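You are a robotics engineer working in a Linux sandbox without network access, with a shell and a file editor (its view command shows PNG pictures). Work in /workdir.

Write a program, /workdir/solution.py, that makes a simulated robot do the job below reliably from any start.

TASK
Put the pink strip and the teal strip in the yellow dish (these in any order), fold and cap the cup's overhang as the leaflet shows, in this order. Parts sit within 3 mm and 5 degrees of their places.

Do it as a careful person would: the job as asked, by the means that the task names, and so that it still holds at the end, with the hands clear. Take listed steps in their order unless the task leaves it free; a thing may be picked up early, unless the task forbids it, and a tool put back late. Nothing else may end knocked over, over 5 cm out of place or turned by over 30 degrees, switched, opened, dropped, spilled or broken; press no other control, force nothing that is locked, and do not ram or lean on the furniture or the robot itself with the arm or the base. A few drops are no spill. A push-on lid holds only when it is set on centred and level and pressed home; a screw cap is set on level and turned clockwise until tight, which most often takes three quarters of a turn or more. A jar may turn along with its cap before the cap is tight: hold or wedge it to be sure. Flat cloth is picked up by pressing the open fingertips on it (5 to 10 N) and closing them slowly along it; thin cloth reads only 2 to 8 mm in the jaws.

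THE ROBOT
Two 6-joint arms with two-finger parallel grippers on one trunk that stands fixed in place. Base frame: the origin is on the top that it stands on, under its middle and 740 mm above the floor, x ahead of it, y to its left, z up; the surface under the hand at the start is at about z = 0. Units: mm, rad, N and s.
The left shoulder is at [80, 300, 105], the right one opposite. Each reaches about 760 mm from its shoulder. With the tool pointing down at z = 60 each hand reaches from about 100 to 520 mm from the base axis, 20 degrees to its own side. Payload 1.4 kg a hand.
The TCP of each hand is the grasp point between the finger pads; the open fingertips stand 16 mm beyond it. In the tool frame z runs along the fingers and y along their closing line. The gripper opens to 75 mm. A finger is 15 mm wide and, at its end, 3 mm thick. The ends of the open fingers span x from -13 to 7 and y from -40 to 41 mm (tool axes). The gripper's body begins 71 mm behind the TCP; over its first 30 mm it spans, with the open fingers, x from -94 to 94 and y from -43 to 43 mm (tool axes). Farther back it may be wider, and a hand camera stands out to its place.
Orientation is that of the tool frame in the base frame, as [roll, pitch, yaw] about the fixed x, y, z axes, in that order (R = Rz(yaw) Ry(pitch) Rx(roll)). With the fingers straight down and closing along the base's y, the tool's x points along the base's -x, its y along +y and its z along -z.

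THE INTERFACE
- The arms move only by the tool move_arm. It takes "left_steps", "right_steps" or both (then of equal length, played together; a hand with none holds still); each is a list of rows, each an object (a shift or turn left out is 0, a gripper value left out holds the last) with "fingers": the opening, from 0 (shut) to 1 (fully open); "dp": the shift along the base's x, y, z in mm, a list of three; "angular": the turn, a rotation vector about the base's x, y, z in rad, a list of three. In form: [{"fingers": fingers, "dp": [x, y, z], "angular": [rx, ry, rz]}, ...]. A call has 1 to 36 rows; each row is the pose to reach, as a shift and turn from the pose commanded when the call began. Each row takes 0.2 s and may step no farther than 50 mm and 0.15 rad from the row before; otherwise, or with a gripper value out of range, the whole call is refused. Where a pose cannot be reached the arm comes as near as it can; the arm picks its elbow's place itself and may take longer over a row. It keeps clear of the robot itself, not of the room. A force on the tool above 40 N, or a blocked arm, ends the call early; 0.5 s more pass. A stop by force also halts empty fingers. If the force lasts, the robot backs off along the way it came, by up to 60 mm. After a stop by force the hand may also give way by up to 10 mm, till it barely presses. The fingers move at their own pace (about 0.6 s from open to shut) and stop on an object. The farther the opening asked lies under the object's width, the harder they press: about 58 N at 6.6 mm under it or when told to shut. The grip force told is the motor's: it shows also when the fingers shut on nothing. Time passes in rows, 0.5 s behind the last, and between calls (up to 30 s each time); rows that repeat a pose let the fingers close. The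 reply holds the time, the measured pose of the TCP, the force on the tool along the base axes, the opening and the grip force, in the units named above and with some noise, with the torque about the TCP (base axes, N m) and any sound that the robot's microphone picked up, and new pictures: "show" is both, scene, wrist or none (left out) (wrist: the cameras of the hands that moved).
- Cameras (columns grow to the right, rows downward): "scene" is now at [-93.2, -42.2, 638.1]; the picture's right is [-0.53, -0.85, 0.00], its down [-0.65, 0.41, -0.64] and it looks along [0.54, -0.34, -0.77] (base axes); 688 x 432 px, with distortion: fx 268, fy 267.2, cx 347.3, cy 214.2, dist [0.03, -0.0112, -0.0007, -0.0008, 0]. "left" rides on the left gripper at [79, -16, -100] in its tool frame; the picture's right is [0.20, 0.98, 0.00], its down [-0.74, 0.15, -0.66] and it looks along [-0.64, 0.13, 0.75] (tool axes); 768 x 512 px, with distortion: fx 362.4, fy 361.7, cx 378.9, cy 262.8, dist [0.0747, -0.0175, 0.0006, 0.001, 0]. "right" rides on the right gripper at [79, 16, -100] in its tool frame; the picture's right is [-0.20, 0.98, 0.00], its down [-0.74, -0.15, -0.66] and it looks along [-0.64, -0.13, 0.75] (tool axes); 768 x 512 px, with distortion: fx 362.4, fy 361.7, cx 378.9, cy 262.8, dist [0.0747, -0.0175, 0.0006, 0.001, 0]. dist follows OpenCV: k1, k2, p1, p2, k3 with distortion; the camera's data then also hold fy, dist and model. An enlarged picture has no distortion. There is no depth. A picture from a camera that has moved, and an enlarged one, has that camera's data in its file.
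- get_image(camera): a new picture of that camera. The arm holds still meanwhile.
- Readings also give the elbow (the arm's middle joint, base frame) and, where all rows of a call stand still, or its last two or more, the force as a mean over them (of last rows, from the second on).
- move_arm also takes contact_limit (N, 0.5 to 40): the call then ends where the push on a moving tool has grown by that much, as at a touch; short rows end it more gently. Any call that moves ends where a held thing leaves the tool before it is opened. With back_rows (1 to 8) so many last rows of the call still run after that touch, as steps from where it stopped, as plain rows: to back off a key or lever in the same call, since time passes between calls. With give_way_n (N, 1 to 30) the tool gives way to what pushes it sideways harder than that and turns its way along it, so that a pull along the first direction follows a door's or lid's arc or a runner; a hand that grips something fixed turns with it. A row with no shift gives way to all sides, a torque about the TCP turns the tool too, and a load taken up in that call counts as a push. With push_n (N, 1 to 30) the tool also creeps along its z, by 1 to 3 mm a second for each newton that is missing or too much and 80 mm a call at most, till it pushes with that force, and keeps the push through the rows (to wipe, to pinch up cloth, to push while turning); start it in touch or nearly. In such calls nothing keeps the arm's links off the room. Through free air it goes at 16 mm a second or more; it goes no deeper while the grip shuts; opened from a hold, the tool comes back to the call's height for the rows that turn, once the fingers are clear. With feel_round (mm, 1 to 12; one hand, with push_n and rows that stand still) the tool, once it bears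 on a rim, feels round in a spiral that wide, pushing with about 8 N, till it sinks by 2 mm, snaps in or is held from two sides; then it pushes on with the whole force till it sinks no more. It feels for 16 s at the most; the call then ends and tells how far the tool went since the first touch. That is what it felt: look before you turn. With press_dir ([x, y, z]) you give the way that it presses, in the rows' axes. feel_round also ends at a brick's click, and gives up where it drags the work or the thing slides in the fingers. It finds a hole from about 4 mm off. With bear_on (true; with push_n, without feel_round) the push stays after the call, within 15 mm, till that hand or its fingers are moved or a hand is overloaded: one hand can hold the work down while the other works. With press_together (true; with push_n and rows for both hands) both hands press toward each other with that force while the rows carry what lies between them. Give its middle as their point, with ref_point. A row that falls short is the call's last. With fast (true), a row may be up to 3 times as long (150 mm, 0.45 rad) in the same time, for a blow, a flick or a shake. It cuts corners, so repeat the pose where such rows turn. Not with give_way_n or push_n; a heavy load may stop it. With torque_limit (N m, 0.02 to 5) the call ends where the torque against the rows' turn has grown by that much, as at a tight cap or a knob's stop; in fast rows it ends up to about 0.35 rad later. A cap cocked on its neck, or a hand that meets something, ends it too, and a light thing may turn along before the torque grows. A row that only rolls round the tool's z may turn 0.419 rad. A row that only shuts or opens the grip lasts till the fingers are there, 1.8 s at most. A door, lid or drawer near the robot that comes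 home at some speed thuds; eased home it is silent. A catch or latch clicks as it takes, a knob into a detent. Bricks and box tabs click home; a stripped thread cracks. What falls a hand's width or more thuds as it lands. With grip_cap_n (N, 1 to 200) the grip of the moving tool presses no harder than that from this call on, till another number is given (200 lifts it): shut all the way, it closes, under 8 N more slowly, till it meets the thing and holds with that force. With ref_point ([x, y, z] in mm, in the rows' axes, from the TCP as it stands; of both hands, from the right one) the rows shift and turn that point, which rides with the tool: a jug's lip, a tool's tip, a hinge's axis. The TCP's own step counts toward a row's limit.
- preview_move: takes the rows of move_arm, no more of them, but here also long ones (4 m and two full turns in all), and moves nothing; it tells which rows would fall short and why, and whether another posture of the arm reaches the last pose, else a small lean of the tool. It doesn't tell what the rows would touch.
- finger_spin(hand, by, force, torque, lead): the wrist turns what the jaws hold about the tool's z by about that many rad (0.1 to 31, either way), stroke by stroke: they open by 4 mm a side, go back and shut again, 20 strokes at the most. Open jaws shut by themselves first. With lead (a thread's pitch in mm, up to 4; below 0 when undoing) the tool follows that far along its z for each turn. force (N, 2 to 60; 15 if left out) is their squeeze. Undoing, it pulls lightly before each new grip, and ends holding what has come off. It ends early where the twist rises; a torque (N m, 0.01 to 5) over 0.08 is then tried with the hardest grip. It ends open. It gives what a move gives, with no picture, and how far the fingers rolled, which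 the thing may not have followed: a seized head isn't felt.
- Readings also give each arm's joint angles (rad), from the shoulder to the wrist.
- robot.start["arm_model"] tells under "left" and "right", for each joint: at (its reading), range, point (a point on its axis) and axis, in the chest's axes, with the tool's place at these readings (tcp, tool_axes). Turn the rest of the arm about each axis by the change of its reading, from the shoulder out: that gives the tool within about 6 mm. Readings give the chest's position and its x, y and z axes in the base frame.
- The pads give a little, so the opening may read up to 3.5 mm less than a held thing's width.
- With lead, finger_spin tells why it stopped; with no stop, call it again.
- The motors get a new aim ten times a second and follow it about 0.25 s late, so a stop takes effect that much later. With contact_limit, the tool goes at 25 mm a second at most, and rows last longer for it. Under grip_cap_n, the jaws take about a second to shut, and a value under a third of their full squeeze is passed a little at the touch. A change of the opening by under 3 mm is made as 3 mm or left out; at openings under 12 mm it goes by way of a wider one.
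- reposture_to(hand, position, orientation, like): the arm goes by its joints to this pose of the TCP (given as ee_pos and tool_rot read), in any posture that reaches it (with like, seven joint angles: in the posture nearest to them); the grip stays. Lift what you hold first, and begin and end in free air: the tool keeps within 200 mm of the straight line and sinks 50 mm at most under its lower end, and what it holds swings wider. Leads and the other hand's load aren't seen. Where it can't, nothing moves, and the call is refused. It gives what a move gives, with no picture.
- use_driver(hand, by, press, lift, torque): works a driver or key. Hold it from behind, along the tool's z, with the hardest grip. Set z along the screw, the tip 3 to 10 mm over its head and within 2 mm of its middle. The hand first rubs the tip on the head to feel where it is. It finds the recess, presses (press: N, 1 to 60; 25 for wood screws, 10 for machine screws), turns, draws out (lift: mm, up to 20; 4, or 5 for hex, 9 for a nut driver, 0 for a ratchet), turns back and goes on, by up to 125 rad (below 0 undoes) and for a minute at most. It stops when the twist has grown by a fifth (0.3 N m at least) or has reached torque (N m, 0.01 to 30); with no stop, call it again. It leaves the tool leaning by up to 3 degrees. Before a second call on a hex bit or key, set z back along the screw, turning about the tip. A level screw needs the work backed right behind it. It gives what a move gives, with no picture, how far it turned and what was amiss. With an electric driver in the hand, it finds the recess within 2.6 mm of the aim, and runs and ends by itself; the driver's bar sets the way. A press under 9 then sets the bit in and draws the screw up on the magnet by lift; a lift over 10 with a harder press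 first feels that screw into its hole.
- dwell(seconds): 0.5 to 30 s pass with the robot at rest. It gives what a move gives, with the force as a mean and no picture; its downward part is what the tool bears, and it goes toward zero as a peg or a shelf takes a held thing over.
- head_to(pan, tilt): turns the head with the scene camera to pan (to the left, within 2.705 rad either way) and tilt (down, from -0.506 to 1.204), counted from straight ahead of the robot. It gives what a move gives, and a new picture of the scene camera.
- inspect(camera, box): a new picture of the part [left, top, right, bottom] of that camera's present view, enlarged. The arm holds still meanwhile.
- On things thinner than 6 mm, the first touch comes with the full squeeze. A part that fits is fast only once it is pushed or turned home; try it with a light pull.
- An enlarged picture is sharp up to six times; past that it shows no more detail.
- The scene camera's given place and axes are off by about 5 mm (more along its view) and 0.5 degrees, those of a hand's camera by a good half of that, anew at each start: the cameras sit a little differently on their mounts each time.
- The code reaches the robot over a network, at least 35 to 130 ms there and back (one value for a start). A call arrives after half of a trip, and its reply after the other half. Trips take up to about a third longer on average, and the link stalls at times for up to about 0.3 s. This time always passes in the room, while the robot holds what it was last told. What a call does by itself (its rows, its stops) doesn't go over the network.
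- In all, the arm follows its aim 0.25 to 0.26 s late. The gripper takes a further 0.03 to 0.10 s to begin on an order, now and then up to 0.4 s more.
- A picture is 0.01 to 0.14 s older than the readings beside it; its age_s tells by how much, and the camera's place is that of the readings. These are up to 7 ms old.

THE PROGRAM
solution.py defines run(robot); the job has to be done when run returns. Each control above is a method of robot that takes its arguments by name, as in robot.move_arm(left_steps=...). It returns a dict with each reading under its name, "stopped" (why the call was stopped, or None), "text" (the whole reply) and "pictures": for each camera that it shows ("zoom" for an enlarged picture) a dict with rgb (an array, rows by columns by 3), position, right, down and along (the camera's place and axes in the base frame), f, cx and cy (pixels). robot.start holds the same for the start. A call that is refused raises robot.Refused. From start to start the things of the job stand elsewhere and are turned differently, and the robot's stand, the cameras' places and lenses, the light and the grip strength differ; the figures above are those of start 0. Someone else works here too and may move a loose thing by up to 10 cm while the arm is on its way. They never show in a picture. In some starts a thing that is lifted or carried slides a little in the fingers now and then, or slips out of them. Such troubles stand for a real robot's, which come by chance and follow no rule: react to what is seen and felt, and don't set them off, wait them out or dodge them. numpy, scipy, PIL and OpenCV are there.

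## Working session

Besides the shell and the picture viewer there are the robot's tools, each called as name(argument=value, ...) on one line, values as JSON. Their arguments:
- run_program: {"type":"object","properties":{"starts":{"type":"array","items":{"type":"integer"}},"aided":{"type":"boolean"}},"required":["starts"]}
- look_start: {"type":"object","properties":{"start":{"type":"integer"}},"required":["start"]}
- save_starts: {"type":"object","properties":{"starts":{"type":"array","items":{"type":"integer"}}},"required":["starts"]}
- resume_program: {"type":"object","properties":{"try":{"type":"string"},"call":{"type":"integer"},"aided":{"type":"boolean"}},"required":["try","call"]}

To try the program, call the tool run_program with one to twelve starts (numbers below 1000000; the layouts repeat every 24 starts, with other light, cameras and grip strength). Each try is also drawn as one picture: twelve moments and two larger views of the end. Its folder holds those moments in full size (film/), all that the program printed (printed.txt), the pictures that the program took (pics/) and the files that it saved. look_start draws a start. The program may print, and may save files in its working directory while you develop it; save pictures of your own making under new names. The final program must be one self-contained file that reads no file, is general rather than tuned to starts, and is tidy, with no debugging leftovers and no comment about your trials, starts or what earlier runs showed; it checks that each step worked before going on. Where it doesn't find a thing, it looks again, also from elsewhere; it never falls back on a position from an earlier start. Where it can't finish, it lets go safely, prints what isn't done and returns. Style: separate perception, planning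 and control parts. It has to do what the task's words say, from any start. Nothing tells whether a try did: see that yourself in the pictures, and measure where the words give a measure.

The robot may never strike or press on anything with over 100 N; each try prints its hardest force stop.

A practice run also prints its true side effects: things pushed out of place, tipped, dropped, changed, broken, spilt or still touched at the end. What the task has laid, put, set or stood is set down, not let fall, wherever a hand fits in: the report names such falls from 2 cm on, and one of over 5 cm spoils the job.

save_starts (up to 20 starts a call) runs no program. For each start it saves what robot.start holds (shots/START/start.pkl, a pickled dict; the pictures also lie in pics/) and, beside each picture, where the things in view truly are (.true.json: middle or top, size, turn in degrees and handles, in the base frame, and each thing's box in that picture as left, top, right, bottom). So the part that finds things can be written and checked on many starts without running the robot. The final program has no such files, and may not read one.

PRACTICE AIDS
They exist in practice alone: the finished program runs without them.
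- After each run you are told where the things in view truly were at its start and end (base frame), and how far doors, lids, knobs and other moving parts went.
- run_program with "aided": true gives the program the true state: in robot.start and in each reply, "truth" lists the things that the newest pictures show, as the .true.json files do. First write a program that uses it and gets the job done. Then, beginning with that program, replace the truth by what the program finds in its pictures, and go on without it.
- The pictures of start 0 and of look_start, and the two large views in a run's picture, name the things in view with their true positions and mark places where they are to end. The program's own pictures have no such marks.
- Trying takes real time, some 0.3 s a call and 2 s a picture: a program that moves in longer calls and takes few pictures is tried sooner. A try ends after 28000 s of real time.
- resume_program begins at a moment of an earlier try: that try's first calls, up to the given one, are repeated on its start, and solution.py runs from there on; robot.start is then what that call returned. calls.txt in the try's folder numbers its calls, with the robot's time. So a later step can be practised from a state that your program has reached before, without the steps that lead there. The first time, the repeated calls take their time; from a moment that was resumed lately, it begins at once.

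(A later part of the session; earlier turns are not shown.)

```bash
cd /workdir && cat src/g_plan.py
```

```text
# ================================================================ planning: reach, clearance, routes

SIGHT = unit([-0.42, -0.07, 0.9])  # in the tool frame, from the camera to the free part of its picture
HEIGHTS = {"peg": 195.0, "rest": 105.0, "dish": 45.0}
FREE = 1000.0  # an allowance for what the fingers are meant to touch


def short_of(wanted, values, softness=0.7):
    """By how much values fall short of what is wanted, with a rounded onset."""
    return np.logaddexp(0, (wanted - values) / softness) * softness


def strains(q):
    """They grow from 0 to 1 as joints come near their stops, and as the elbow straightens."""
    return short_of(1, np.minimum(q - JOINT_LOW, JOINT_HIGH - q) / [0.2, 0.2, 0.4, 0.15, 0.2, 0.25], 0.1)


class Space:
    """Where the arm can go, for one belief about the world and one opening of the fingers."""

    def __init__(self, world, opening):
        self.world = world
        self.fingers = finger_spheres(opening)
        held, tool = world.riders("tool"), world.pose("tool").inv()
        for name in held:
            spheres = LOAD_SPHERES[name]
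            self.fingers = np.vstack([self.fingers, np.c_[(tool * world.pose(name))(spheres[:, :3]), spheres[:, 3]]])
        poses = {name: world.pose(name) for name in world.things() if name not in held}
        self.solids = [(name, solid) for name, pose in poses.items() for solid in solids_of(name, pose)]
        self.solids += [("table", Solid(Pose(), (-2000, -2000, -500), (2000, 2000, 0))),
                        ("trunk", cylinder(Pose(), 90, 0, 800))]
        if "dish" in poses:
            self.solids.append(("board", cylinder(Pose(poses["dish"].p * [1, 1, 0]), 205, 0, BOARD_TOP)))
        # The arm keeps to its own side of the table, and above all that it has not found yet.
        left = max([pose.p[1] + 60 for pose in poses.values()] + [-10])
        self.solids.append(("left", Solid(Pose((0, left, 0), axis_turn(0, -0.3)), (-2000, 0, -500), (2000, 900, 2000))))
        unseen = max([height for name, height in HEIGHTS.items() if name not in poses] + [0])
        if unseen:
            self.solids.append(("unseen", Solid(Pose(), (140, -2000, 0), (2000, 2000, unseen))))

    def joints(self, tool):
        """The joint angles for this tool pose, or None where the motors cannot take them."""
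        q = joints_for(tool)
        if q is not None:
            motors = q - self.world.error(q)
            if np.all(motors >= JOINT_LOW) and np.all(motors <= JOINT_HIGH):
                return q
        return None

    def gaps(self, q, allow=()):
        """The gaps between the arm and each solid. For the fingers and their load, allow adds to the gaps to some things."""
        upper, fore, wrist, tool = link_frames(q)
        groups = ((fore, FOREARM_SPHERES), (wrist, WRIST_SPHERES), (tool, PALM_SPHERES), (tool, self.fingers))
        points = np.vstack([frame(spheres[:, :3]) for frame, spheres in groups])
        radii = np.concatenate([spheres[:, 3] for _, spheres in groups])
        hand, fingers = len(FOREARM_SPHERES) + len(WRIST_SPHERES), len(points) - len(self.fingers)
        own = (cylinder(Pose(ARM_BASE), 55, 0, 145), cylinder(upper, 42, 0, UPPER_ARM[2]))
        least = [(solid.distance(points[hand:]) - radii[hand:]).min() for solid in own]
        for name, solid in self.solids:
            gaps = solid.distance(points) - radii
            gaps[fingers:] += dict(allow).get(name, 0)
            least.append(gaps.min())
        return np.array(least)

    def clearance(self, q, allow=()):
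        return self.gaps(q, allow).min()

    def feasible(self, options, margin, allow=()):
        """Of options (cost, tool poses, anything else), those that are in reach and clear, the cheapest first."""
        reached = []
        for option in options:
            joints = list(itertools.takewhile(lambda q: q is not None, map(self.joints, option[1])))
            if len(joints) == len(option[1]):
                cost = option[0] + max((strains(q - self.world.error(q)) ** 2).sum() for q in joints)
                reached.append((cost + 0.05 * np.linalg.norm(joints[0] - self.world.joints()), joints, option))
        for _, joints, option in sorted(reached, key=lambda entry: entry[0]):
            if all(self.clearance(q, allow) > margin for q in joints):
                yield option

    def best(self, seeds, faults, margin, allow=()):
        """The clear tool pose with the least faults, searched from seeds of joint angles; None if none is clear."""
        def all_faults(q):
            return np.r_[faults(tool_at(q)), 4 * strains(q - error), 3 * short_of(margin, self.gaps(q, allow))]

        error = self.world.error(seeds[0])
        low, high = JOINT_LOW + error + 0.02, JOINT_HIGH + error - 0.02
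        fits = [least_squares(all_faults, np.clip(q, low, high), bounds=(low, high), diff_step=1e-4, ftol=1e-3, max_nfev=50) for q in seeds]
        clear = [fit for fit in fits if self.clearance(fit.x, allow) > margin - 1.5]
        return tool_at(min(clear, key=lambda fit: fit.cost).x) if clear else None

    def route(self, goal, margin=22.0):
        """Joint angles that lead from here to the goal with clearance; None if no way is found."""
        start = self.world.joints()
        ends = [(tool_at(q).p, self.gaps(q) - 1) for q in (start, goal)]

        def free(a, b):
            shift, turn = tool_at(a).gap(tool_at(b))
            count = 2 + int(shift / 15 + turn / 0.1)
            for t in (np.arange(1, count + 1) * 0.618) % 1:
                q = a + t * (b - a)
                needed = np.min([gaps + 0.25 * np.linalg.norm(tool_at(q).p - p) for p, gaps in ends], axis=0)
                if np.any(self.gaps(q) < np.minimum(needed, margin)):
                    return False
            return True

        if free(start, goal):
            return [start, goal]
        random, routes = np.random.default_rng(0), []
        for scale in np.linspace(0.1, 0.8, 1500):
            shares = np.sort(random.random(random.integers(1, 3)))
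            detour = scale * (random.normal(size=6) * [0.5, 0.5, 0.5, 0.8, 0.5, 0.5] + [0, -0.6, 0, 0, 0, 0])
            vias = [start + share * (goal - start) + detour for share in shares]
            if all(self.joints(tool_at(q)) is not None for q in vias):
                routes.append([start, *vias, goal])
        weights = np.array([2, 2, 1.5, 1, 1, 0.5])
        routes.sort(key=lambda route: np.linalg.norm(np.diff(route, axis=0) * weights, axis=1).sum())
        return next((route for route in routes if all(free(a, b) for a, b in zip(route, route[1:]))), None)

    def viewpoints(self, target, distance):
        """Tool poses from which the camera looks down on a point, the best first."""
        here, options = self.world.joints(), []
        for turn, lean, roll in itertools.product(degrees(-60, 60, 30), degrees(-15, 60, 15), degrees(-100, 100, 25)):
            axes = tool_axes(bearing(target) + turn, lean, roll)
            slant = np.arccos(-(axes @ SIGHT)[2])
            for share in (1, 0.8, 1.25) if slant < 65 * DEG else ():
                pose = placing(CAMERA_AT + share * distance * SIGHT, target, axes)
                options.append((slant + 2 * abs(share - 1) + 0.1 * abs(roll - here[5]), [pose]))
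        for _, (pose,) in self.feasible(options, 25):
            line = np.linspace(pose(CAMERA_AT), target, 24)[:-6]
            if all(solid.distance(line).min() > 20 for name, solid in self.solids if name in ("peg", "cup")):
                yield pose


# ================================================================ planning: grasps and placements

STRIP_OPENING = 22.0
CUP_WAY = np.linspace(PEG_TOP + CUP_HALF + 25, CUP_ON_PEG - 8, 8)  # heights on the way down
CAP_WAY = (FOOT_HEIGHT + 25, FOOT_HEIGHT - CAP_HEIGHT)


def backed(pose, distance):
    """A tool pose drawn back along its fingers."""
    return pose * Pose((0, 0, -distance))


def raised(pose, height):
    """A tool pose lifted from the shoulder alone, which takes no more reach."""
    return tool_at(joints_for(pose) - [0, height / np.linalg.norm(pose.p - ARM_BASE), 0, 0, 0, 0])


def strip_in_dish(world, name, tool):
    """For the points of a held strip, with the tool at this pose: their gaps to the dish's walls and to its floor."""
    points = (world.pose("dish").inv() * tool * world.frames[name][1])(STRIP_SHAPES[name].spine)
    return (DISH_HALF - np.abs(points[:, :2])).ravel(), points[:, 2] - DISH_FLOOR - STRIP_WIDTH / 2


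def strip_place(space, name, near=None):
    """The tool's pose that has a held strip low and well inside the dish; None if there is none."""
    def faults(tool):
        walls, floor = strip_in_dish(space.world, name, tool)
        return np.r_[0.4 * floor[2:].mean(), 4 * short_of(1, floor), 0.2 * short_of(30, walls), 2 * short_of(14, walls)]

    swing = bearing(space.world.pose("dish").p)
    seeds = [joints_for(near)] if near else corners([swing], [0.9], [0.9], (0.4, 0.9), (1.0, 1.6, 2.2), (-1.1, 0, 1.1))
    tool = space.best(seeds, faults, 4, {"board": 4})
    walls, floor = strip_in_dish(space.world, name, tool or Pose())
    return tool if walls.min() > 9 and floor.mean() < 40 else None


def strip_holds(space, name):
    """Grasps of a strip's tail, in the strip's frame, that lie square on its faces."""
    strip, options = space.world.pose(name), []
    for flip, swing, tip in itertools.product((0, np.pi), degrees(-70, 70, 5), degrees(-4, 4, 4)):
        grasp = placing(np.array([-1.0, 0, 9]), (0, 0, 11.5), axis_turn(0, tip) @ axis_turn(1, np.pi + swing) @ axis_turn(2, flip))
        tool = strip * grasp
        options.append((0.5 * swing ** 2 + 8 * abs(tip), [backed(tool, 35), tool, tool.shifted(30 * UP)], grasp))
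    return (grasp for _, _, grasp in space.feasible(options, 8, {name: FREE, "cup": 6}))


def over_peg(world, hold, turn, height):
    """The tool's pose when a thing, held at the pose hold, stands upright in line with the peg at this height."""
    peg = world.pose("peg").p
    facing = hold.R.T @ UP
    spin = bearing(peg) + turn - np.arctan2(facing[1], facing[0])
    return Pose(peg + height * UP, axis_turn(2, spin)) * hold.inv()


def turn_at_peg(space, hold, heights):
    """The direction from which a thing, held at the pose hold, can be brought over the peg at all these heights."""
    options = [(abs(turn), [over_peg(space.world, hold, turn, height) for height in heights], turn) for turn in degrees(-40, 40, 10)]
    return next((turn for _, _, turn in space.feasible(options, 8, {"peg": FREE, "cup": FREE, "table": 30})), None)


def peg_views(space, turn):
    """Poses near the peg with the held cup rolled aside, so that the camera sees past it."""
    q = joints_for(over_peg(space.world, space.world.frames["cup"][1], turn, PEG_TOP + 55))
    options = []
    for roll, dip, back in itertools.product(degrees(-75, 75, 150), degrees(0, 20, 10), (20, 45, 70)):
        tool = tool_at(q + [0, 0, 0, 0, 0, roll])
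        tool = Pose(tool.p - back * heading(q[0]), rot(dip * heading(q[0] + np.pi / 2)) @ tool.R)
        options.append((back / 100 - dip, [tool]))
    return (pose for _, (pose,) in space.feasible(options, 20))


def cup_holds(space):
    """Grasps round the cup, in its frame, with which it can also be set on the peg."""
    cup, options = space.world.pose("cup"), []
    top = cup.R.T @ UP
    for lean, round_, z in itertools.product(degrees(0, 25, 5), degrees(-20, 20, 5), (22, 28, 16)):
        axes = axis_turn(2, np.arctan2(top[1], top[0]) + round_) @ axis_turn(1, -np.pi / 2 - lean) @ axis_turn(2, np.pi)
        grasp = Pose((0, 0, z), axes)
        tool = cup * grasp
        options.append((abs(lean - 15 * DEG) + 2 * abs(round_) + abs(z - 22) / 50, [backed(tool, 55), tool, tool.shifted(30 * UP)], grasp))
    for _, _, grasp in space.feasible(options, 8, {"cup": FREE, "rest": 5}):
        if turn_at_peg(space, grasp.inv(), CUP_WAY) is not None:
            yield grasp


# The fingertip's way over a tab: distance from the cup's axis, and height over its foot.
TAB_STROKE = ((38, 22), (38, 9), (26, 9), (19, 7), (17, 3), (17, -4), (17, -4), (17, -4), (17, 22))


def tab_stroke(cup, angle, axes, deeper=0.0):
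    """Tool poses that push one tab over and press it flat with the closed fingertips."""
    return [placing(FINGERTIP, cup(r * heading(angle) + (CUP_HALF + h - deeper * (h < 5)) * UP), axes) for r, h in TAB_STROKE]


def folding_axes(space):
    """The most upright tool axes with which all tabs are in reach."""
    cup, options = space.world.pose("cup"), []
    for lean in degrees(30, 60, 2.5):
        axes = tool_axes(bearing(cup.p), lean)
        options.append((lean, [tab_stroke(cup, angle, axes)[0].shifted(10 * UP) for angle in TAB_ANGLES], axes))
    return next((axes for _, _, axes in space.feasible(options, 3)), None)


def cap_holds(space, opening):
    """Grasps across the cap, in its frame, with which it can also be set on the cup."""
    cap, options = space.world.pose("cap"), []
    level = Pose(cap.p, turn_onto(UP, cap.R[:, 2]))
    for turn, lean in itertools.product(degrees(-50, 50, 10), degrees(20, 60, 2)):
        tool = level * placing(FINGERTIP, (0, 0, 2.5), tool_axes(bearing(cap.p) + turn, lean))
        options.append((abs(turn) / 2 + lean, [raised(tool, 30), tool], cap.inv() * tool)) if joints_for(tool) is not None else None
    for _, _, grasp in space.feasible(options, 2, {"cap": FREE, "board": 9, "table": 2}):
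        if turn_at_peg(space, grasp.inv(), CAP_WAY) is not None:
            yield grasp
```

```bash
cd /workdir && cat src/a_geom.py src/b_kin.py src/c_shapes.py
```

```text
"""Lay two strips in the dish, set the cup on its peg, fold its tabs and press its cap on.

The right arm does the job, guided by its hand camera. Units: mm, rad, N.
Parts: geometry, models, perception, planning, control, the job.
"""
import itertools

import cv2
import numpy as np
from scipy.ndimage import map_coordinates
from scipy.optimize import least_squares
from scipy.spatial.transform import Rotation

# ================================================================ geometry

UP = np.array([0.0, 0.0, 1.0])
DEG = np.pi / 180


def unit(v):
    v = np.asarray(v, float)
    return v / np.linalg.norm(v, axis=-1, keepdims=True)


def rot(vector):
    return Rotation.from_rotvec(vector).as_matrix()


def rotvec(matrix):
    return Rotation.from_matrix(matrix).as_rotvec()


def axis_turn(axis, angle):
    c, s = np.cos(angle), np.sin(angle)
    i, j = (axis + 1) % 3, (axis + 2) % 3
    matrix = np.eye(3)
    matrix[i, i], matrix[i, j], matrix[j, i], matrix[j, j] = c, -s, s, c
    return matrix


def turn_onto(a, b):
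    """The least turn that takes direction a to direction b."""
    axis = np.cross(unit(a), unit(b))
    size = np.linalg.norm(axis)
    return rot(axis / max(size, 1e-9) * np.arctan2(size, unit(a) @ unit(b)))


def heading(angle):
    return np.array([np.cos(angle), np.sin(angle), 0.0])


def degrees(first, last, step):
    return np.arange(first, last + step / 2, step) * DEG


class Pose:
    """A rigid frame: origin p and axes in the columns of R."""

    def __init__(self, p=(0, 0, 0), R=None):
        self.p = np.array(p, float)
        self.R = np.eye(3) if R is None else np.array(R, float)

    def __mul__(self, other):
        return Pose(self.p + self.R @ other.p, self.R @ other.R)

    def __call__(self, points):
        return np.asarray(points, float) @ self.R.T + self.p

    def inv(self):
        return Pose(-self.R.T @ self.p, self.R.T)

    def shifted(self, dp):
        return Pose(self.p + dp, self.R)

    def nudged(self, twist):
        """Shifted by twist[:3] and turned by twist[3:], both along its own axes."""
        return self * Pose(twist[:3], rot(twist[3:]))

    def towards(self, other, t):
        return Pose(self.p + t * (other.p - self.p), rot(t * rotvec(other.R @ self.R.T)) @ self.R)

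    def gap(self, other):
        return np.linalg.norm(other.p - self.p), np.linalg.norm(rotvec(other.R @ self.R.T))


def placing(local, point, R):
    """The pose with axes R that has its point local at the given point."""
    return Pose(np.asarray(point, float) - R @ local, R)


def tool_axes(azimuth, lean, roll=0.0):
    """Tool pointing down, leaned forward by lean towards azimuth, then rolled about its own z."""
    return axis_turn(2, azimuth) @ axis_turn(1, np.pi - lean) @ axis_turn(2, roll)


def ring(radius, z, count=36):
    angles = np.arange(count) * 2 * np.pi / count
    return np.c_[radius * np.cos(angles), radius * np.sin(angles), np.full(count, z)]


def corners(*spans):
    return np.array(list(itertools.product(*spans)), float)


class Solid:
    """A box, or a cylinder about z, between the corners low and high of a frame."""

    def __init__(self, pose, low, high, rounded=False):
        self.inverse = (pose * Pose(np.add(low, high) / 2)).inv()
        self.half = np.subtract(high, low) / 2
        self.rounded = rounded

    def distance(self, points):
        local = np.abs(self.inverse(points))
        over = local - self.half
        if self.rounded:
            over = np.c_[np.hypot(local[:, 0], local[:, 1]) - self.half[0], over[:, 2]]
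        return np.linalg.norm(np.maximum(over, 0), axis=1) + np.minimum(over.max(axis=1), 0)


def cylinder(pose, radius, bottom, top):
    return Solid(pose, (-radius, -radius, bottom), (radius, radius, top), rounded=True)


# ================================================================ models: the right arm

ARM_BASE = np.array([60.0, -300.0, 0.0])
SHOULDER = np.array([20.0, 0.0, 105.0])
UPPER_ARM = np.array([0.0, 0.0, 264.0])
FOREARM = np.array([-60.0, 0.0, 245.3])
WRIST = np.array([0.0, 0.0, 73.9])
HAND = np.array([44.0, 0.0, 166.4])
JOINT_LOW = np.array([-2.5, -1.5, 0.30, -1.50, 0.12, -2.02])
JOINT_HIGH = np.array([2.5, 2.0, 2.95, 1.52, 3.02, 2.02])
FULL_OPENING = 75.0
FINGERTIP = np.array([6.0, 0.0, 17.0])  # the corner that is lowest when the tool leans forward
# Sections of a finger from its tip back: z, least x, thickness.
FINGER_SECTIONS = np.array([[17.9, -6, 2.8], [-9, -29, 7.6], [-52, -74, 26], [-71, -94, 26]])
CAMERA_AT = np.array([78.2, 16.5, -100.0])


def link_frames(q):
    """Frames of upper arm, forearm, wrist and tool at the joint angles q."""
    swing = axis_turn(2, q[0])
    upper = Pose(ARM_BASE + swing @ SHOULDER, swing @ axis_turn(1, q[1]))
    fore = Pose(upper(UPPER_ARM), swing @ axis_turn(1, q[1] + q[2]))
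    wrist = Pose(fore(FOREARM), swing @ axis_turn(1, q[1] + q[2] + q[3]))
    axes = wrist.R @ axis_turn(0, q[4] - np.pi / 2) @ axis_turn(2, q[5])
    return upper, fore, wrist, Pose(wrist(WRIST) + axes @ HAND, axes)


def tool_at(q):
    return link_frames(q)[3]


def joint_axes(q):
    """A point on each joint's axis, and that axis."""
    upper, fore, wrist, tool = link_frames(q)
    centre = wrist(WRIST)
    return (np.array([ARM_BASE, upper.p, fore.p, wrist.p, centre, centre]),
            np.array([UP, upper.R[:, 1], fore.R[:, 1], wrist.R[:, 1], wrist.R[:, 0], tool.R[:, 2]]))


def joints_for(tool):
    """Joint angles (elbow up, limits aside) that give this tool pose; None if it is too far."""
    centre = tool.p - tool.R @ HAND - ARM_BASE
    q0 = np.arctan2(centre[1], centre[0])
    swing = axis_turn(2, q0)
    axes = swing.T @ tool.R
    pitch = np.arctan2(axes[0, 2], axes[2, 2]) % (2 * np.pi)
    q4 = np.pi / 2 - np.arcsin(np.clip(axes[1, 2], -1, 1))
    rest = (axis_turn(1, pitch) @ axis_turn(0, q4 - np.pi / 2)).T @ axes
    span = swing.T @ centre - SHOULDER - axis_turn(1, pitch) @ WRIST
    a, b = UPPER_ARM[2], np.linalg.norm(FOREARM)
    cosine = (span @ span - a * a - b * b) / (2 * a * b)
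    if abs(cosine) > 1:
        return None
    bend = np.arccos(cosine)
    q1 = np.arctan2(span[0], span[2]) - np.arctan2(b * np.sin(bend), a + b * cosine)
    q2 = bend - np.arctan2(FOREARM[0], FOREARM[2])
    return np.array([q0, q1, q2, pitch - q1 - q2, q4, np.arctan2(rest[1, 0], rest[0, 0])])


def bearing(point):
    """The azimuth of a point as seen from the arm's base."""
    return np.arctan2(point[1] - ARM_BASE[1], point[0] - ARM_BASE[0])


def hand_pieces(opening):
    """Convex pieces of the fingers and of the gripper's body, in the tool frame."""
    pieces = [corners((-94, 8), (-46, 46), (-101, -62))]
    for side in (-1, 1):
        sections = [np.array([[5.4, 0, z], [5.4, thick, z], [x, 0, z], [x, 2.8, z], [max(x, -44), thick, z]])
                    for z, x, thick in FINGER_SECTIONS]
        pieces += [(np.vstack(pair) + [0, 0.51 * opening, 0]) * [1, side, 1] for pair in zip(sections, sections[1:])]
    return pieces


def beads(start, end, radius, count):
    """Spheres (x, y, z, radius) along a line."""
    return np.c_[np.linspace(start, end, count), np.full(count, radius)]


def finger_spheres(opening):
    spheres = []
    for z in (16, 9, 1, -9, -22, -37, -52, -64):
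        x, thick = (np.interp(-z, -FINGER_SECTIONS[:, 0], FINGER_SECTIONS[:, k]) for k in (1, 2))
        for y in (-opening / 2, opening / 2):
            outer = y + np.copysign(thick - 1, y)
            spheres += [beads((5.5, y, z), (x + 1, y, z), 1, 2 + int(-x / 18)),
                        beads((5.5, outer, z), (max(x + 1, -44), outer, z), 1, 2 + int(-x / 30))]
    return np.vstack(spheres)


PALM_SPHERES = np.vstack([
    np.c_[corners((-86, -58, -30, -2), (-35, -12, 12, 35), (-72, -90)), np.full(32, 9)],
    beads((-44, 0, -120), (-44, 0, -166), 35, 3),
    beads((5, 3, -118), (60, 13, -104), 7, 4),
    beads(CAMERA_AT, CAMERA_AT, 16, 1)])
WRIST_SPHERES = np.vstack([beads((0, -10, 0), (0, 10, 0), 38, 2), beads((0, 0, 74), (-60, 0, 74), 36, 3)])
FOREARM_SPHERES = np.vstack([beads((0, -10, 0), (0, 10, 0), 45, 2), beads((-55, 0, 50), (-60, 0, 215), 32, 6)])


# ================================================================ models: the things

CUP_RADIUS, CUP_HALF = 27.0, 82.5  # the cup's z runs from its mouth to its foot
TAB_RADIUS, TAB_LENGTH = 25.0, 10.0
TAB_ANGLES = (22.5 + 45 * np.arange(8)) * DEG
PEG_TOP, FOOT_HEIGHT = 181.0, 195.5  # the cup's foot stands this high once it is on the peg
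CUP_ON_PEG = FOOT_HEIGHT - CUP_HALF
CAP_RADIUS, CAP_HEIGHT = 30.0, 12.0
DISH_HALF, DISH_FLOOR, DISH_RIM = np.array([100.0, 70.0]), 4.0, 30.0
BOARD_TOP = 8.0
CUP_ON_REST = Pose((-5, 0, 50), [[0, 0, 1], [0, -1, 0], [1, 0, 0]])
STRIPS = ("pink", "teal")
STRIP_WIDTH, TAIL_LENGTH = 5.9, 17.0
# Where a strip's helix begins (at its tail) and ends on the cup: z and angle.
STRIP_RUNS = {"pink": ((-53.0, 0.15), (65.3, 0.723)), "teal": ((65.0, -0.729), (-58.5, -0.139))}


class Strip:
    """A strip's shape. Its frame stands where the tail's straight part begins: z along the tail, y through its face."""

    def __init__(self, begin, end):
        z, angle = np.linspace(begin, end, 7).T
        outward = np.c_[np.cos(angle), np.sin(angle), 0 * z]
        spine = outward * (CUP_RADIUS + 0.4) + np.outer(z, UP)
        across = unit(np.cross(np.gradient(spine, axis=0, edge_order=2), outward))
        inward = UP * np.sign(z[-1] - z[0])
        tail, edge = unit(outward[0] - 0.27 * inward), np.cross(inward, outward[0])
        bend = spine[0] + 3.7 * outward[0] - 3.0 * inward
        self.on_cup = Pose(bend, np.array([edge, np.cross(tail, edge), tail]).T)
        spine = np.vstack([bend + tail * TAIL_LENGTH, bend, spine])
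        across = np.vstack([edge, edge, across]) * STRIP_WIDTH / 2
        own = self.on_cup.inv()
        self.spine = own(spine)
        edges = np.stack([own(spine - across), own(spine + across)], axis=1)
        self.pieces = [np.vstack(pair) for pair in zip(edges, edges[1:])]


def rounded_rectangle(half, radius, z):
    arc = ring(radius, z, 24)[:7]
    quarter = arc + [half[0] - radius, half[1] - radius, 0]
    return np.vstack([quarter * [a, b, 1] for a in (1, -1) for b in (1, -1)])


def vee_half(x, side):
    return np.vstack([corners((x - 6, x + 6), (0, 30 * side), (8, 12)), corners((x - 6, x + 6), (21 * side, 30 * side), (33,))])


STRIP_SHAPES = {name: Strip(*run) for name, run in STRIP_RUNS.items()}
# Convex pieces whose joint outline is each thing's outline in a picture.
PIECES = {
    "rest": [corners((-109.8, 109.8), (-49.9, 49.9), (0, 7.9)), corners((-97, -87), (-22, 22), (8, 45))]
            + [vee_half(x, side) for x in (-50, 50) for side in (-1, 1)],
    "cup": [np.vstack([ring(CUP_RADIUS, -CUP_HALF, 48), ring(CUP_RADIUS, CUP_HALF, 48)])],
    "peg": [np.vstack([ring(18, 54.2), ring(22.1, 59.3), ring(22.1, 172.4), ring(16.2, PEG_TOP)])],
    "dish": [np.vstack([rounded_rectangle(DISH_HALF - inset, 13, z) for inset, z in ((2.5, 4.5), (0.2, 9.5), (0, 29.2))])],
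    "cap": [np.vstack([ring(29.85, 0, 48), ring(29.85, 10.5, 48), ring(28.4, CAP_HEIGHT, 48)])],
    **{name: shape.pieces for name, shape in STRIP_SHAPES.items()}}
# Spheres that cover a thing while it is carried.
LOAD_SPHERES = {
    "cup": beads((0, 0, -68), (0, 0, 76), 30, 7),
    "cap": np.c_[ring(25, 6, 12), np.full(12, 7)],
    **{name: np.c_[shape.spine, np.full(len(shape.spine), 3)] for name, shape in STRIP_SHAPES.items()}}


def solids_of(name, pose):
    """What the arm has to keep clear of, for a thing at this pose."""
    if name == "rest":
        return [Solid(pose, (-110, -50, 0), (110, 50, 8)), Solid(pose, (-97, -22, 0), (-87, 22, 45)),
                Solid(pose, (-56, -30, 0), (-44, 30, 33)), Solid(pose, (44, -30, 0), (56, 30, 33))]
    if name == "cup":
        return [cylinder(pose, CUP_RADIUS, -CUP_HALF, CUP_HALF + TAB_LENGTH)]
    if name == "peg":
        return [cylinder(pose, 82, 0, 18), cylinder(pose, 22, 0, PEG_TOP)]
    if name == "dish":
        x, y = DISH_HALF
        return [Solid(pose, low + (0,), high + (DISH_RIM,)) for low, high in (
            ((-x, -y), (8 - x, y)), ((x - 8, -y), (x, y)), ((-x, -y), (x, 8 - y)), ((-x, y - 8), (x, y)))]
    if name == "cap":
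        return [cylinder(pose, CAP_RADIUS, 0, CAP_HEIGHT)]
    spine = STRIP_SHAPES[name].spine
    return [Solid(pose, (-3, -1, 0), (3, 1, TAIL_LENGTH)),
            cylinder(pose * Pose(spine[2], turn_onto(UP, spine[-1] - spine[2])), 3, 0, 122)]
```

```bash
cd /workdir && cat src/d_vision.py src/e_belief.py
```

```text
# ================================================================ perception: pictures

# Hue from, hue to (degrees), least and most saturation, least brightness.
COLOURS = {"peg": (240, 292, 0.28, 1.0, 0.08), "dish": (43, 68, 0.36, 1.0, 0.15), "rest": (22, 41, 0.30, 0.64, 0.13),
           "cap": (26, 44, 0.65, 1.0, 0.10), "pink": (320, 347, 0.28, 1.0, 0.15), "teal": (163, 188, 0.35, 1.0, 0.10)}


class Picture:
    """A picture of the hand's camera, undistorted and white balanced."""

    def __init__(self, shot, white):
        self.K = np.array([[shot["f"], 0, shot["cx"]], [0, shot["fy"], shot["cy"]], [0, 0, 1]])
        dist = np.array(shot["dist"], float)
        self.rgb = cv2.undistort(shot["rgb"], self.K, dist).astype(np.float32) / white.astype(np.float32)
        covered = cv2.undistort(np.full(self.rgb.shape[:2], 255, np.uint8), self.K, dist) == 255
        self.frame = cv2.erode(covered.astype(np.uint8), np.ones((9, 9)), borderValue=0) > 0
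        self.hsv = cv2.cvtColor(cv2.GaussianBlur(self.rgb, (0, 0), 0.8) / 255, cv2.COLOR_RGB2HSV)
        self.masks = {}
        shades = cv2.GaussianBlur(np.sqrt(self.rgb), (0, 0), 1)
        self.edges = np.linalg.norm(np.concatenate(np.gradient(shades, axis=(0, 1)), axis=-1), axis=-1) > 0.17

    def mask(self, name):
        """The pixels that have this thing's colour."""
        if name not in self.masks:
            hue, saturation, value = self.hsv.transpose(2, 0, 1)
            h0, h1, s0, s1, v0 = COLOURS[name]
            self.masks[name] = (hue > h0) & (hue < h1) & (saturation > s0) & (saturation <= s1) & (value > v0)
        return self.masks[name]

    def pixels(self, points):
        """Where points of the camera's frame show."""
        return points[..., :2] / np.maximum(points[..., 2:], 10) * self.K[[0, 1], [0, 1]] + self.K[:2, 2]

    def rays(self, pixels):
        flat = (np.asarray(pixels, float) - self.K[:2, 2]) / self.K[[0, 1], [0, 1]]
        return np.concatenate([flat, np.ones_like(flat[..., :1])], axis=-1)

    def silhouette(self, pieces, margin=0, scale=1.0):
        """The pixels covered by convex pieces that are given in the camera's frame."""
        image = np.zeros([round(n * scale) for n in self.frame.shape], np.uint8)
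        for piece in pieces:
            if piece[:, 2].max() > 10:
                hull = cv2.convexHull((self.pixels(piece) * scale * 8).astype(np.int32))
                cv2.fillConvexPoly(image, hull, 1, shift=3)
                if margin:
                    cv2.polylines(image, [hull], True, 1, 2 * margin + 1, shift=3)
        return image > 0

    def holds(self, region, pixels):
        """Whether each of the pixels lies in a region of the picture."""
        index = np.round(pixels).astype(int)
        inside = ((index >= 0) & (index < region.shape[::-1])).all(axis=-1)
        index = np.where(inside[..., None], index, 0)
        return inside & region[index[..., 1], index[..., 0]]

    def colours_at(self, pixels):
        where = [pixels[..., 1], pixels[..., 0]]
        return np.stack([map_coordinates(self.rgb[..., k], where, order=1, mode="nearest") for k in range(3)], axis=-1)

    def outline(self, mask, region):
        """Points where a mask's border runs along an edge within a region, set on that edge to a part of a pixel."""
        contours = cv2.findContours(mask.astype(np.uint8), cv2.RETR_LIST, cv2.CHAIN_APPROX_NONE)[0]
        points = np.vstack([np.zeros((0, 2), int)] + [c[::3, 0] for c in contours if len(c) > 30])
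        points = points[self.holds(region, points)]
        soft = cv2.GaussianBlur(mask.astype(np.float32), (0, 0), 1.5)
        slope = np.stack([cv2.Sobel(soft, -1, 1, 0), cv2.Sobel(soft, -1, 0, 1)], axis=-1)[points[:, 1], points[:, 0]]
        outward = -slope / (np.linalg.norm(slope, axis=1, keepdims=True) + 1e-6)
        steps = np.arange(-2.5, 3.51, 0.25)
        colours = self.colours_at(points[:, None] + steps[:, None] * outward[:, None])
        colours -= colours[:, :2].mean(axis=1, keepdims=True)
        change = colours[:, -2:].mean(axis=1, keepdims=True)
        outside = (colours * change).sum(axis=2) / ((change ** 2).sum(axis=2) + 1e-6)
        points = points + (steps[-1] + 0.125 - np.clip(outside, 0, 1).sum(axis=1) * 0.25)[:, None] * outward
        return points[self.holds(self.edges, points) & (np.linalg.norm(change[:, 0], axis=1) > 9)]


def nearest_on_outline(picture, pieces, points):
    """For each image point: its signed distance from the joint outline of convex pieces (given in the
    camera's frame), and the outward normal and the point in space of the outline there."""
    rows = np.arange(len(points))
    distance, normal, source = np.full(len(points), np.inf), np.zeros((len(points), 2)), np.zeros((len(points), 3))
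    for piece in pieces:
        pixels = picture.pixels(piece)
        order = cv2.convexHull(pixels.astype(np.float32), returnPoints=False)[:, 0]
        following = np.roll(order, -1)
        edge = pixels[following] - pixels[order]
        length = np.linalg.norm(edge, axis=1) + 1e-9
        normals = np.c_[edge[:, 1], -edge[:, 0]] / length[:, None]
        offset = points[:, None] - pixels[order]
        t = np.clip((offset * edge).sum(axis=2) / length ** 2, 0, 1)
        away = offset - t[..., None] * edge
        k = (away ** 2).sum(axis=2).argmin(axis=1)
        away, t = away[rows, k], t[rows, k]
        size = np.linalg.norm(away, axis=1) + 1e-9
        sign = np.where(((offset * normals).sum(axis=2) <= 0).all(axis=1), -1.0, 1.0)
        a, b = piece[order[k]], piece[following[k]]
        t = t * a[:, 2] / (t * a[:, 2] + (1 - t) * b[:, 2])
        better = sign * size < distance
        distance[better] = (sign * size)[better]
        normal[better] = (away * (sign / size)[:, None])[better]
        source[better] = (a + t[:, None] * (b - a))[better]
    return distance, normal, source


# ================================================================ perception: what is where

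# A joint lies off its motor's reading by a fixed offset, by its sag, and by a play that changes as it moves.
OFFSET_SPREAD = np.array([0, 1.3, 1.2, 1.5, 1.3, 2.5]) * DEG
SAG = np.array([0, 0.55, 0.3, 0.9, 0, 0]) * DEG
PLAY_SPREAD = np.array([0.37, 0.22, 0.45, 0.35, 0.5, 0.4]) * DEG
MOUNT_SPREAD = np.r_[2.2, 2.2, 3.8, np.full(3, 0.35 * DEG)]


def spread(shift, turn):
    """Standard deviations along and about a frame's axes, from mm and degrees."""
    return np.r_[np.broadcast_to(shift, 3), np.broadcast_to(turn, 3) * DEG]


def levers(q):
    """How much of the arm's weight hangs on each joint, roughly from 0 to 1."""
    upper, fore, wrist, tool = link_frames(q)
    out = [(point - upper.p) @ heading(q[0]) for point in (fore.p, wrist.p, tool((-44, 0, -110)))]
    return np.array([0, (out[1] + out[2]) / 1000, (out[1] + out[2] - 2 * out[0]) / 600, (out[2] - out[1]) / 130, 0, 0])


class World:
    """A Kalman filter over the arm's joint errors and the poses of its camera and of the things.

    Each frame hangs on a parent (None for the table, or "tool"); its error is a twist along its own axes.
    """

    SLOTS = ("offsets", "play", "camera", "rest", "cup", "pink", "teal", "peg", "dish", "cap")

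    def __init__(self, mount):
        self.offsets, self.play = np.zeros(6), np.zeros(6)
        self.frames = {}
        self.cup_print = None
        self.cov = np.diag(np.r_[OFFSET_SPREAD, PLAY_SPREAD, np.zeros(6 * len(self.SLOTS) - 12)] ** 2)
        self.motors, self.reading, self.opening = None, None, FULL_OPENING
        self.place("camera", "tool", mount, MOUNT_SPREAD)

    def copy(self):
        other = object.__new__(World)
        other.__dict__.update(self.__dict__, frames=dict(self.frames), cov=self.cov.copy())
        return other

    def slot(self, name):
        first = 6 * self.SLOTS.index(name)
        return slice(first, first + 6)

    def things(self):
        return [name for name in self.frames if name != "camera"]

    def chain(self, name):
        """A frame and all that it hangs on."""
        return [] if name is None else ["tool"] if name == "tool" else [name] + self.chain(self.frames[name][0])

    def riders(self, name):
        """The things that hang on a frame."""
        return [other for other in self.things() if name in self.chain(other)[1:]]

    def place(self, name, parent, pose, deviations):
        self.frames[name] = parent, pose
        self.cov[self.slot(name)] = self.cov[:, self.slot(name)] = 0
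        self.loosen(name, deviations)

    def rehang(self, name, parent, deviations):
        self.place(name, parent, self.pose(parent).inv() * self.pose(name), deviations)

    def loosen(self, name, deviations):
        self.cov[self.slot(name), self.slot(name)] += np.diag(np.square(deviations))

    def forget(self, name):
        for other in self.riders(name) + [name]:
            self.frames.pop(other, None)

    def follow(self, motors, reading, opening):
        """Take in new readings. The farther the joints moved, the less is known of their play."""
        if self.motors is not None:
            kept, play = np.exp(-np.linalg.norm(motors - self.motors) / 0.8), self.slot("play")
            self.play = self.play * kept
            self.cov[play] *= kept
            self.cov[:, play] *= kept
            self.loosen("play", PLAY_SPREAD * np.sqrt(1 - kept ** 2))
        self.motors, self.reading, self.opening = motors, reading, opening

    def error(self, q):
        return self.offsets + self.play + SAG * levers(q)

    def joints(self):
        return self.motors + self.error(self.motors)

    def pose(self, name):
        if name is None:
            return Pose()
        if name == "tool":
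            return tool_at(self.joints()) * tool_at(self.motors).inv() * self.reading
        parent, pose = self.frames[name]
        return self.pose(parent) * pose

    def seen_from_camera(self, name):
        """The pieces of a thing, or of the hand, in the camera's frame."""
        pose = self.pose("camera").inv() * self.pose(name)
        return [pose(piece) for piece in (hand_pieces(self.opening) if name == "tool" else PIECES[name])]

    def corrected(self, change):
        other = self.copy()
        other.offsets, other.play = self.offsets + change[:6], self.play + change[6:12]
        other.frames = {name: (parent, pose.nudged(change[self.slot(name)])) for name, (parent, pose) in self.frames.items()}
        return other

    def slopes(self, name, points, directions):
        """How far points of a thing move along directions, as the camera sees it, with each error."""
        slopes = np.zeros((len(points), len(self.cov)))
        for sign, frames in ((1, self.chain(name)), (-1, self.chain("camera"))):
            for frame in frames:
                if frame == "tool":
                    moves = np.array([(directions * np.cross(axis, points - point)).sum(axis=1)
                                      for point, axis in zip(*joint_axes(self.joints()))]).T
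                    slopes[:, :12] += sign * np.c_[moves, moves]
                else:
                    pose = self.pose(frame)
                    slopes[:, self.slot(frame)] += sign * np.c_[directions @ pose.R, np.cross(points - pose.p, directions) @ pose.R]
        return slopes

    def pixel_slopes(self, picture, name, points, across):
        """How far points of a thing (in the camera's frame) move along directions in the picture with each error."""
        depth = np.maximum(points[:, 2:], 10)
        sideways = across * picture.K[[0, 1], [0, 1]] / depth
        directions = np.c_[sideways, -(sideways * points[:, :2] / depth).sum(axis=1)]
        camera = self.pose("camera")
        return self.slopes(name, camera(points), directions @ camera.R.T)

    def outline_misfit(self, picture, name, pixels):
        """How far pixels lie outside a thing's outline, and how each error changes that."""
        distance, normal, source = nearest_on_outline(picture, self.seen_from_camera(name), pixels)
        return distance, -self.pixel_slopes(picture, name, source, normal)

    def mark_misfit(self, picture, name, marks, pixels):
        """How far marks on a thing show from the given pixels, and how each error changes that."""
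        points = (self.pose("camera").inv() * self.pose(name))(marks)
        across = np.tile(np.eye(2), (len(points), 1))
        return (picture.pixels(points) - pixels).ravel(), self.pixel_slopes(picture, name, points.repeat(2, axis=0), across)

    def doubt(self, slopes):
        """The standard deviation of quantities with these slopes."""
        return np.sqrt(np.maximum(((slopes @ self.cov) * slopes).sum(axis=1), 0))

    def fitted(self, misfit, widest, noise, count, start=None):
        """The belief that makes misfit(belief) small, stray measurements aside, beginning at the belief start.

        As neighbouring measurements err alike, all of them together weigh no more than count do.
        """
        size = len(self.cov)
        world, change = (self, np.zeros(size)) if start in (None, self) else (start, start.change)
        first_gate = np.clip(2.5 * self.doubt(misfit(world)[1]) + 3, 4, widest)
        for progress in (0, 0, 0.2, 0.4, 0.6, 0.8, 1, 1):
            distance, slopes = misfit(world)
            gate = first_gate ** (1 - progress) * (3.3 * noise) ** progress
            weight = np.maximum(1 - (distance / gate) ** 2, 0) ** 2
            weight *= min(1, count / max(weight.sum(), 1)) / (0.8 * noise + 0.06 * gate) ** 2
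            cov = np.linalg.solve(np.eye(size) + self.cov @ (slopes.T * weight) @ slopes, self.cov)
            change = cov @ (slopes.T * weight) @ (slopes @ change - distance)
            world = self.corrected(change)
        world.cov, world.change = (cov + cov.T) / 2, change
        return world
```

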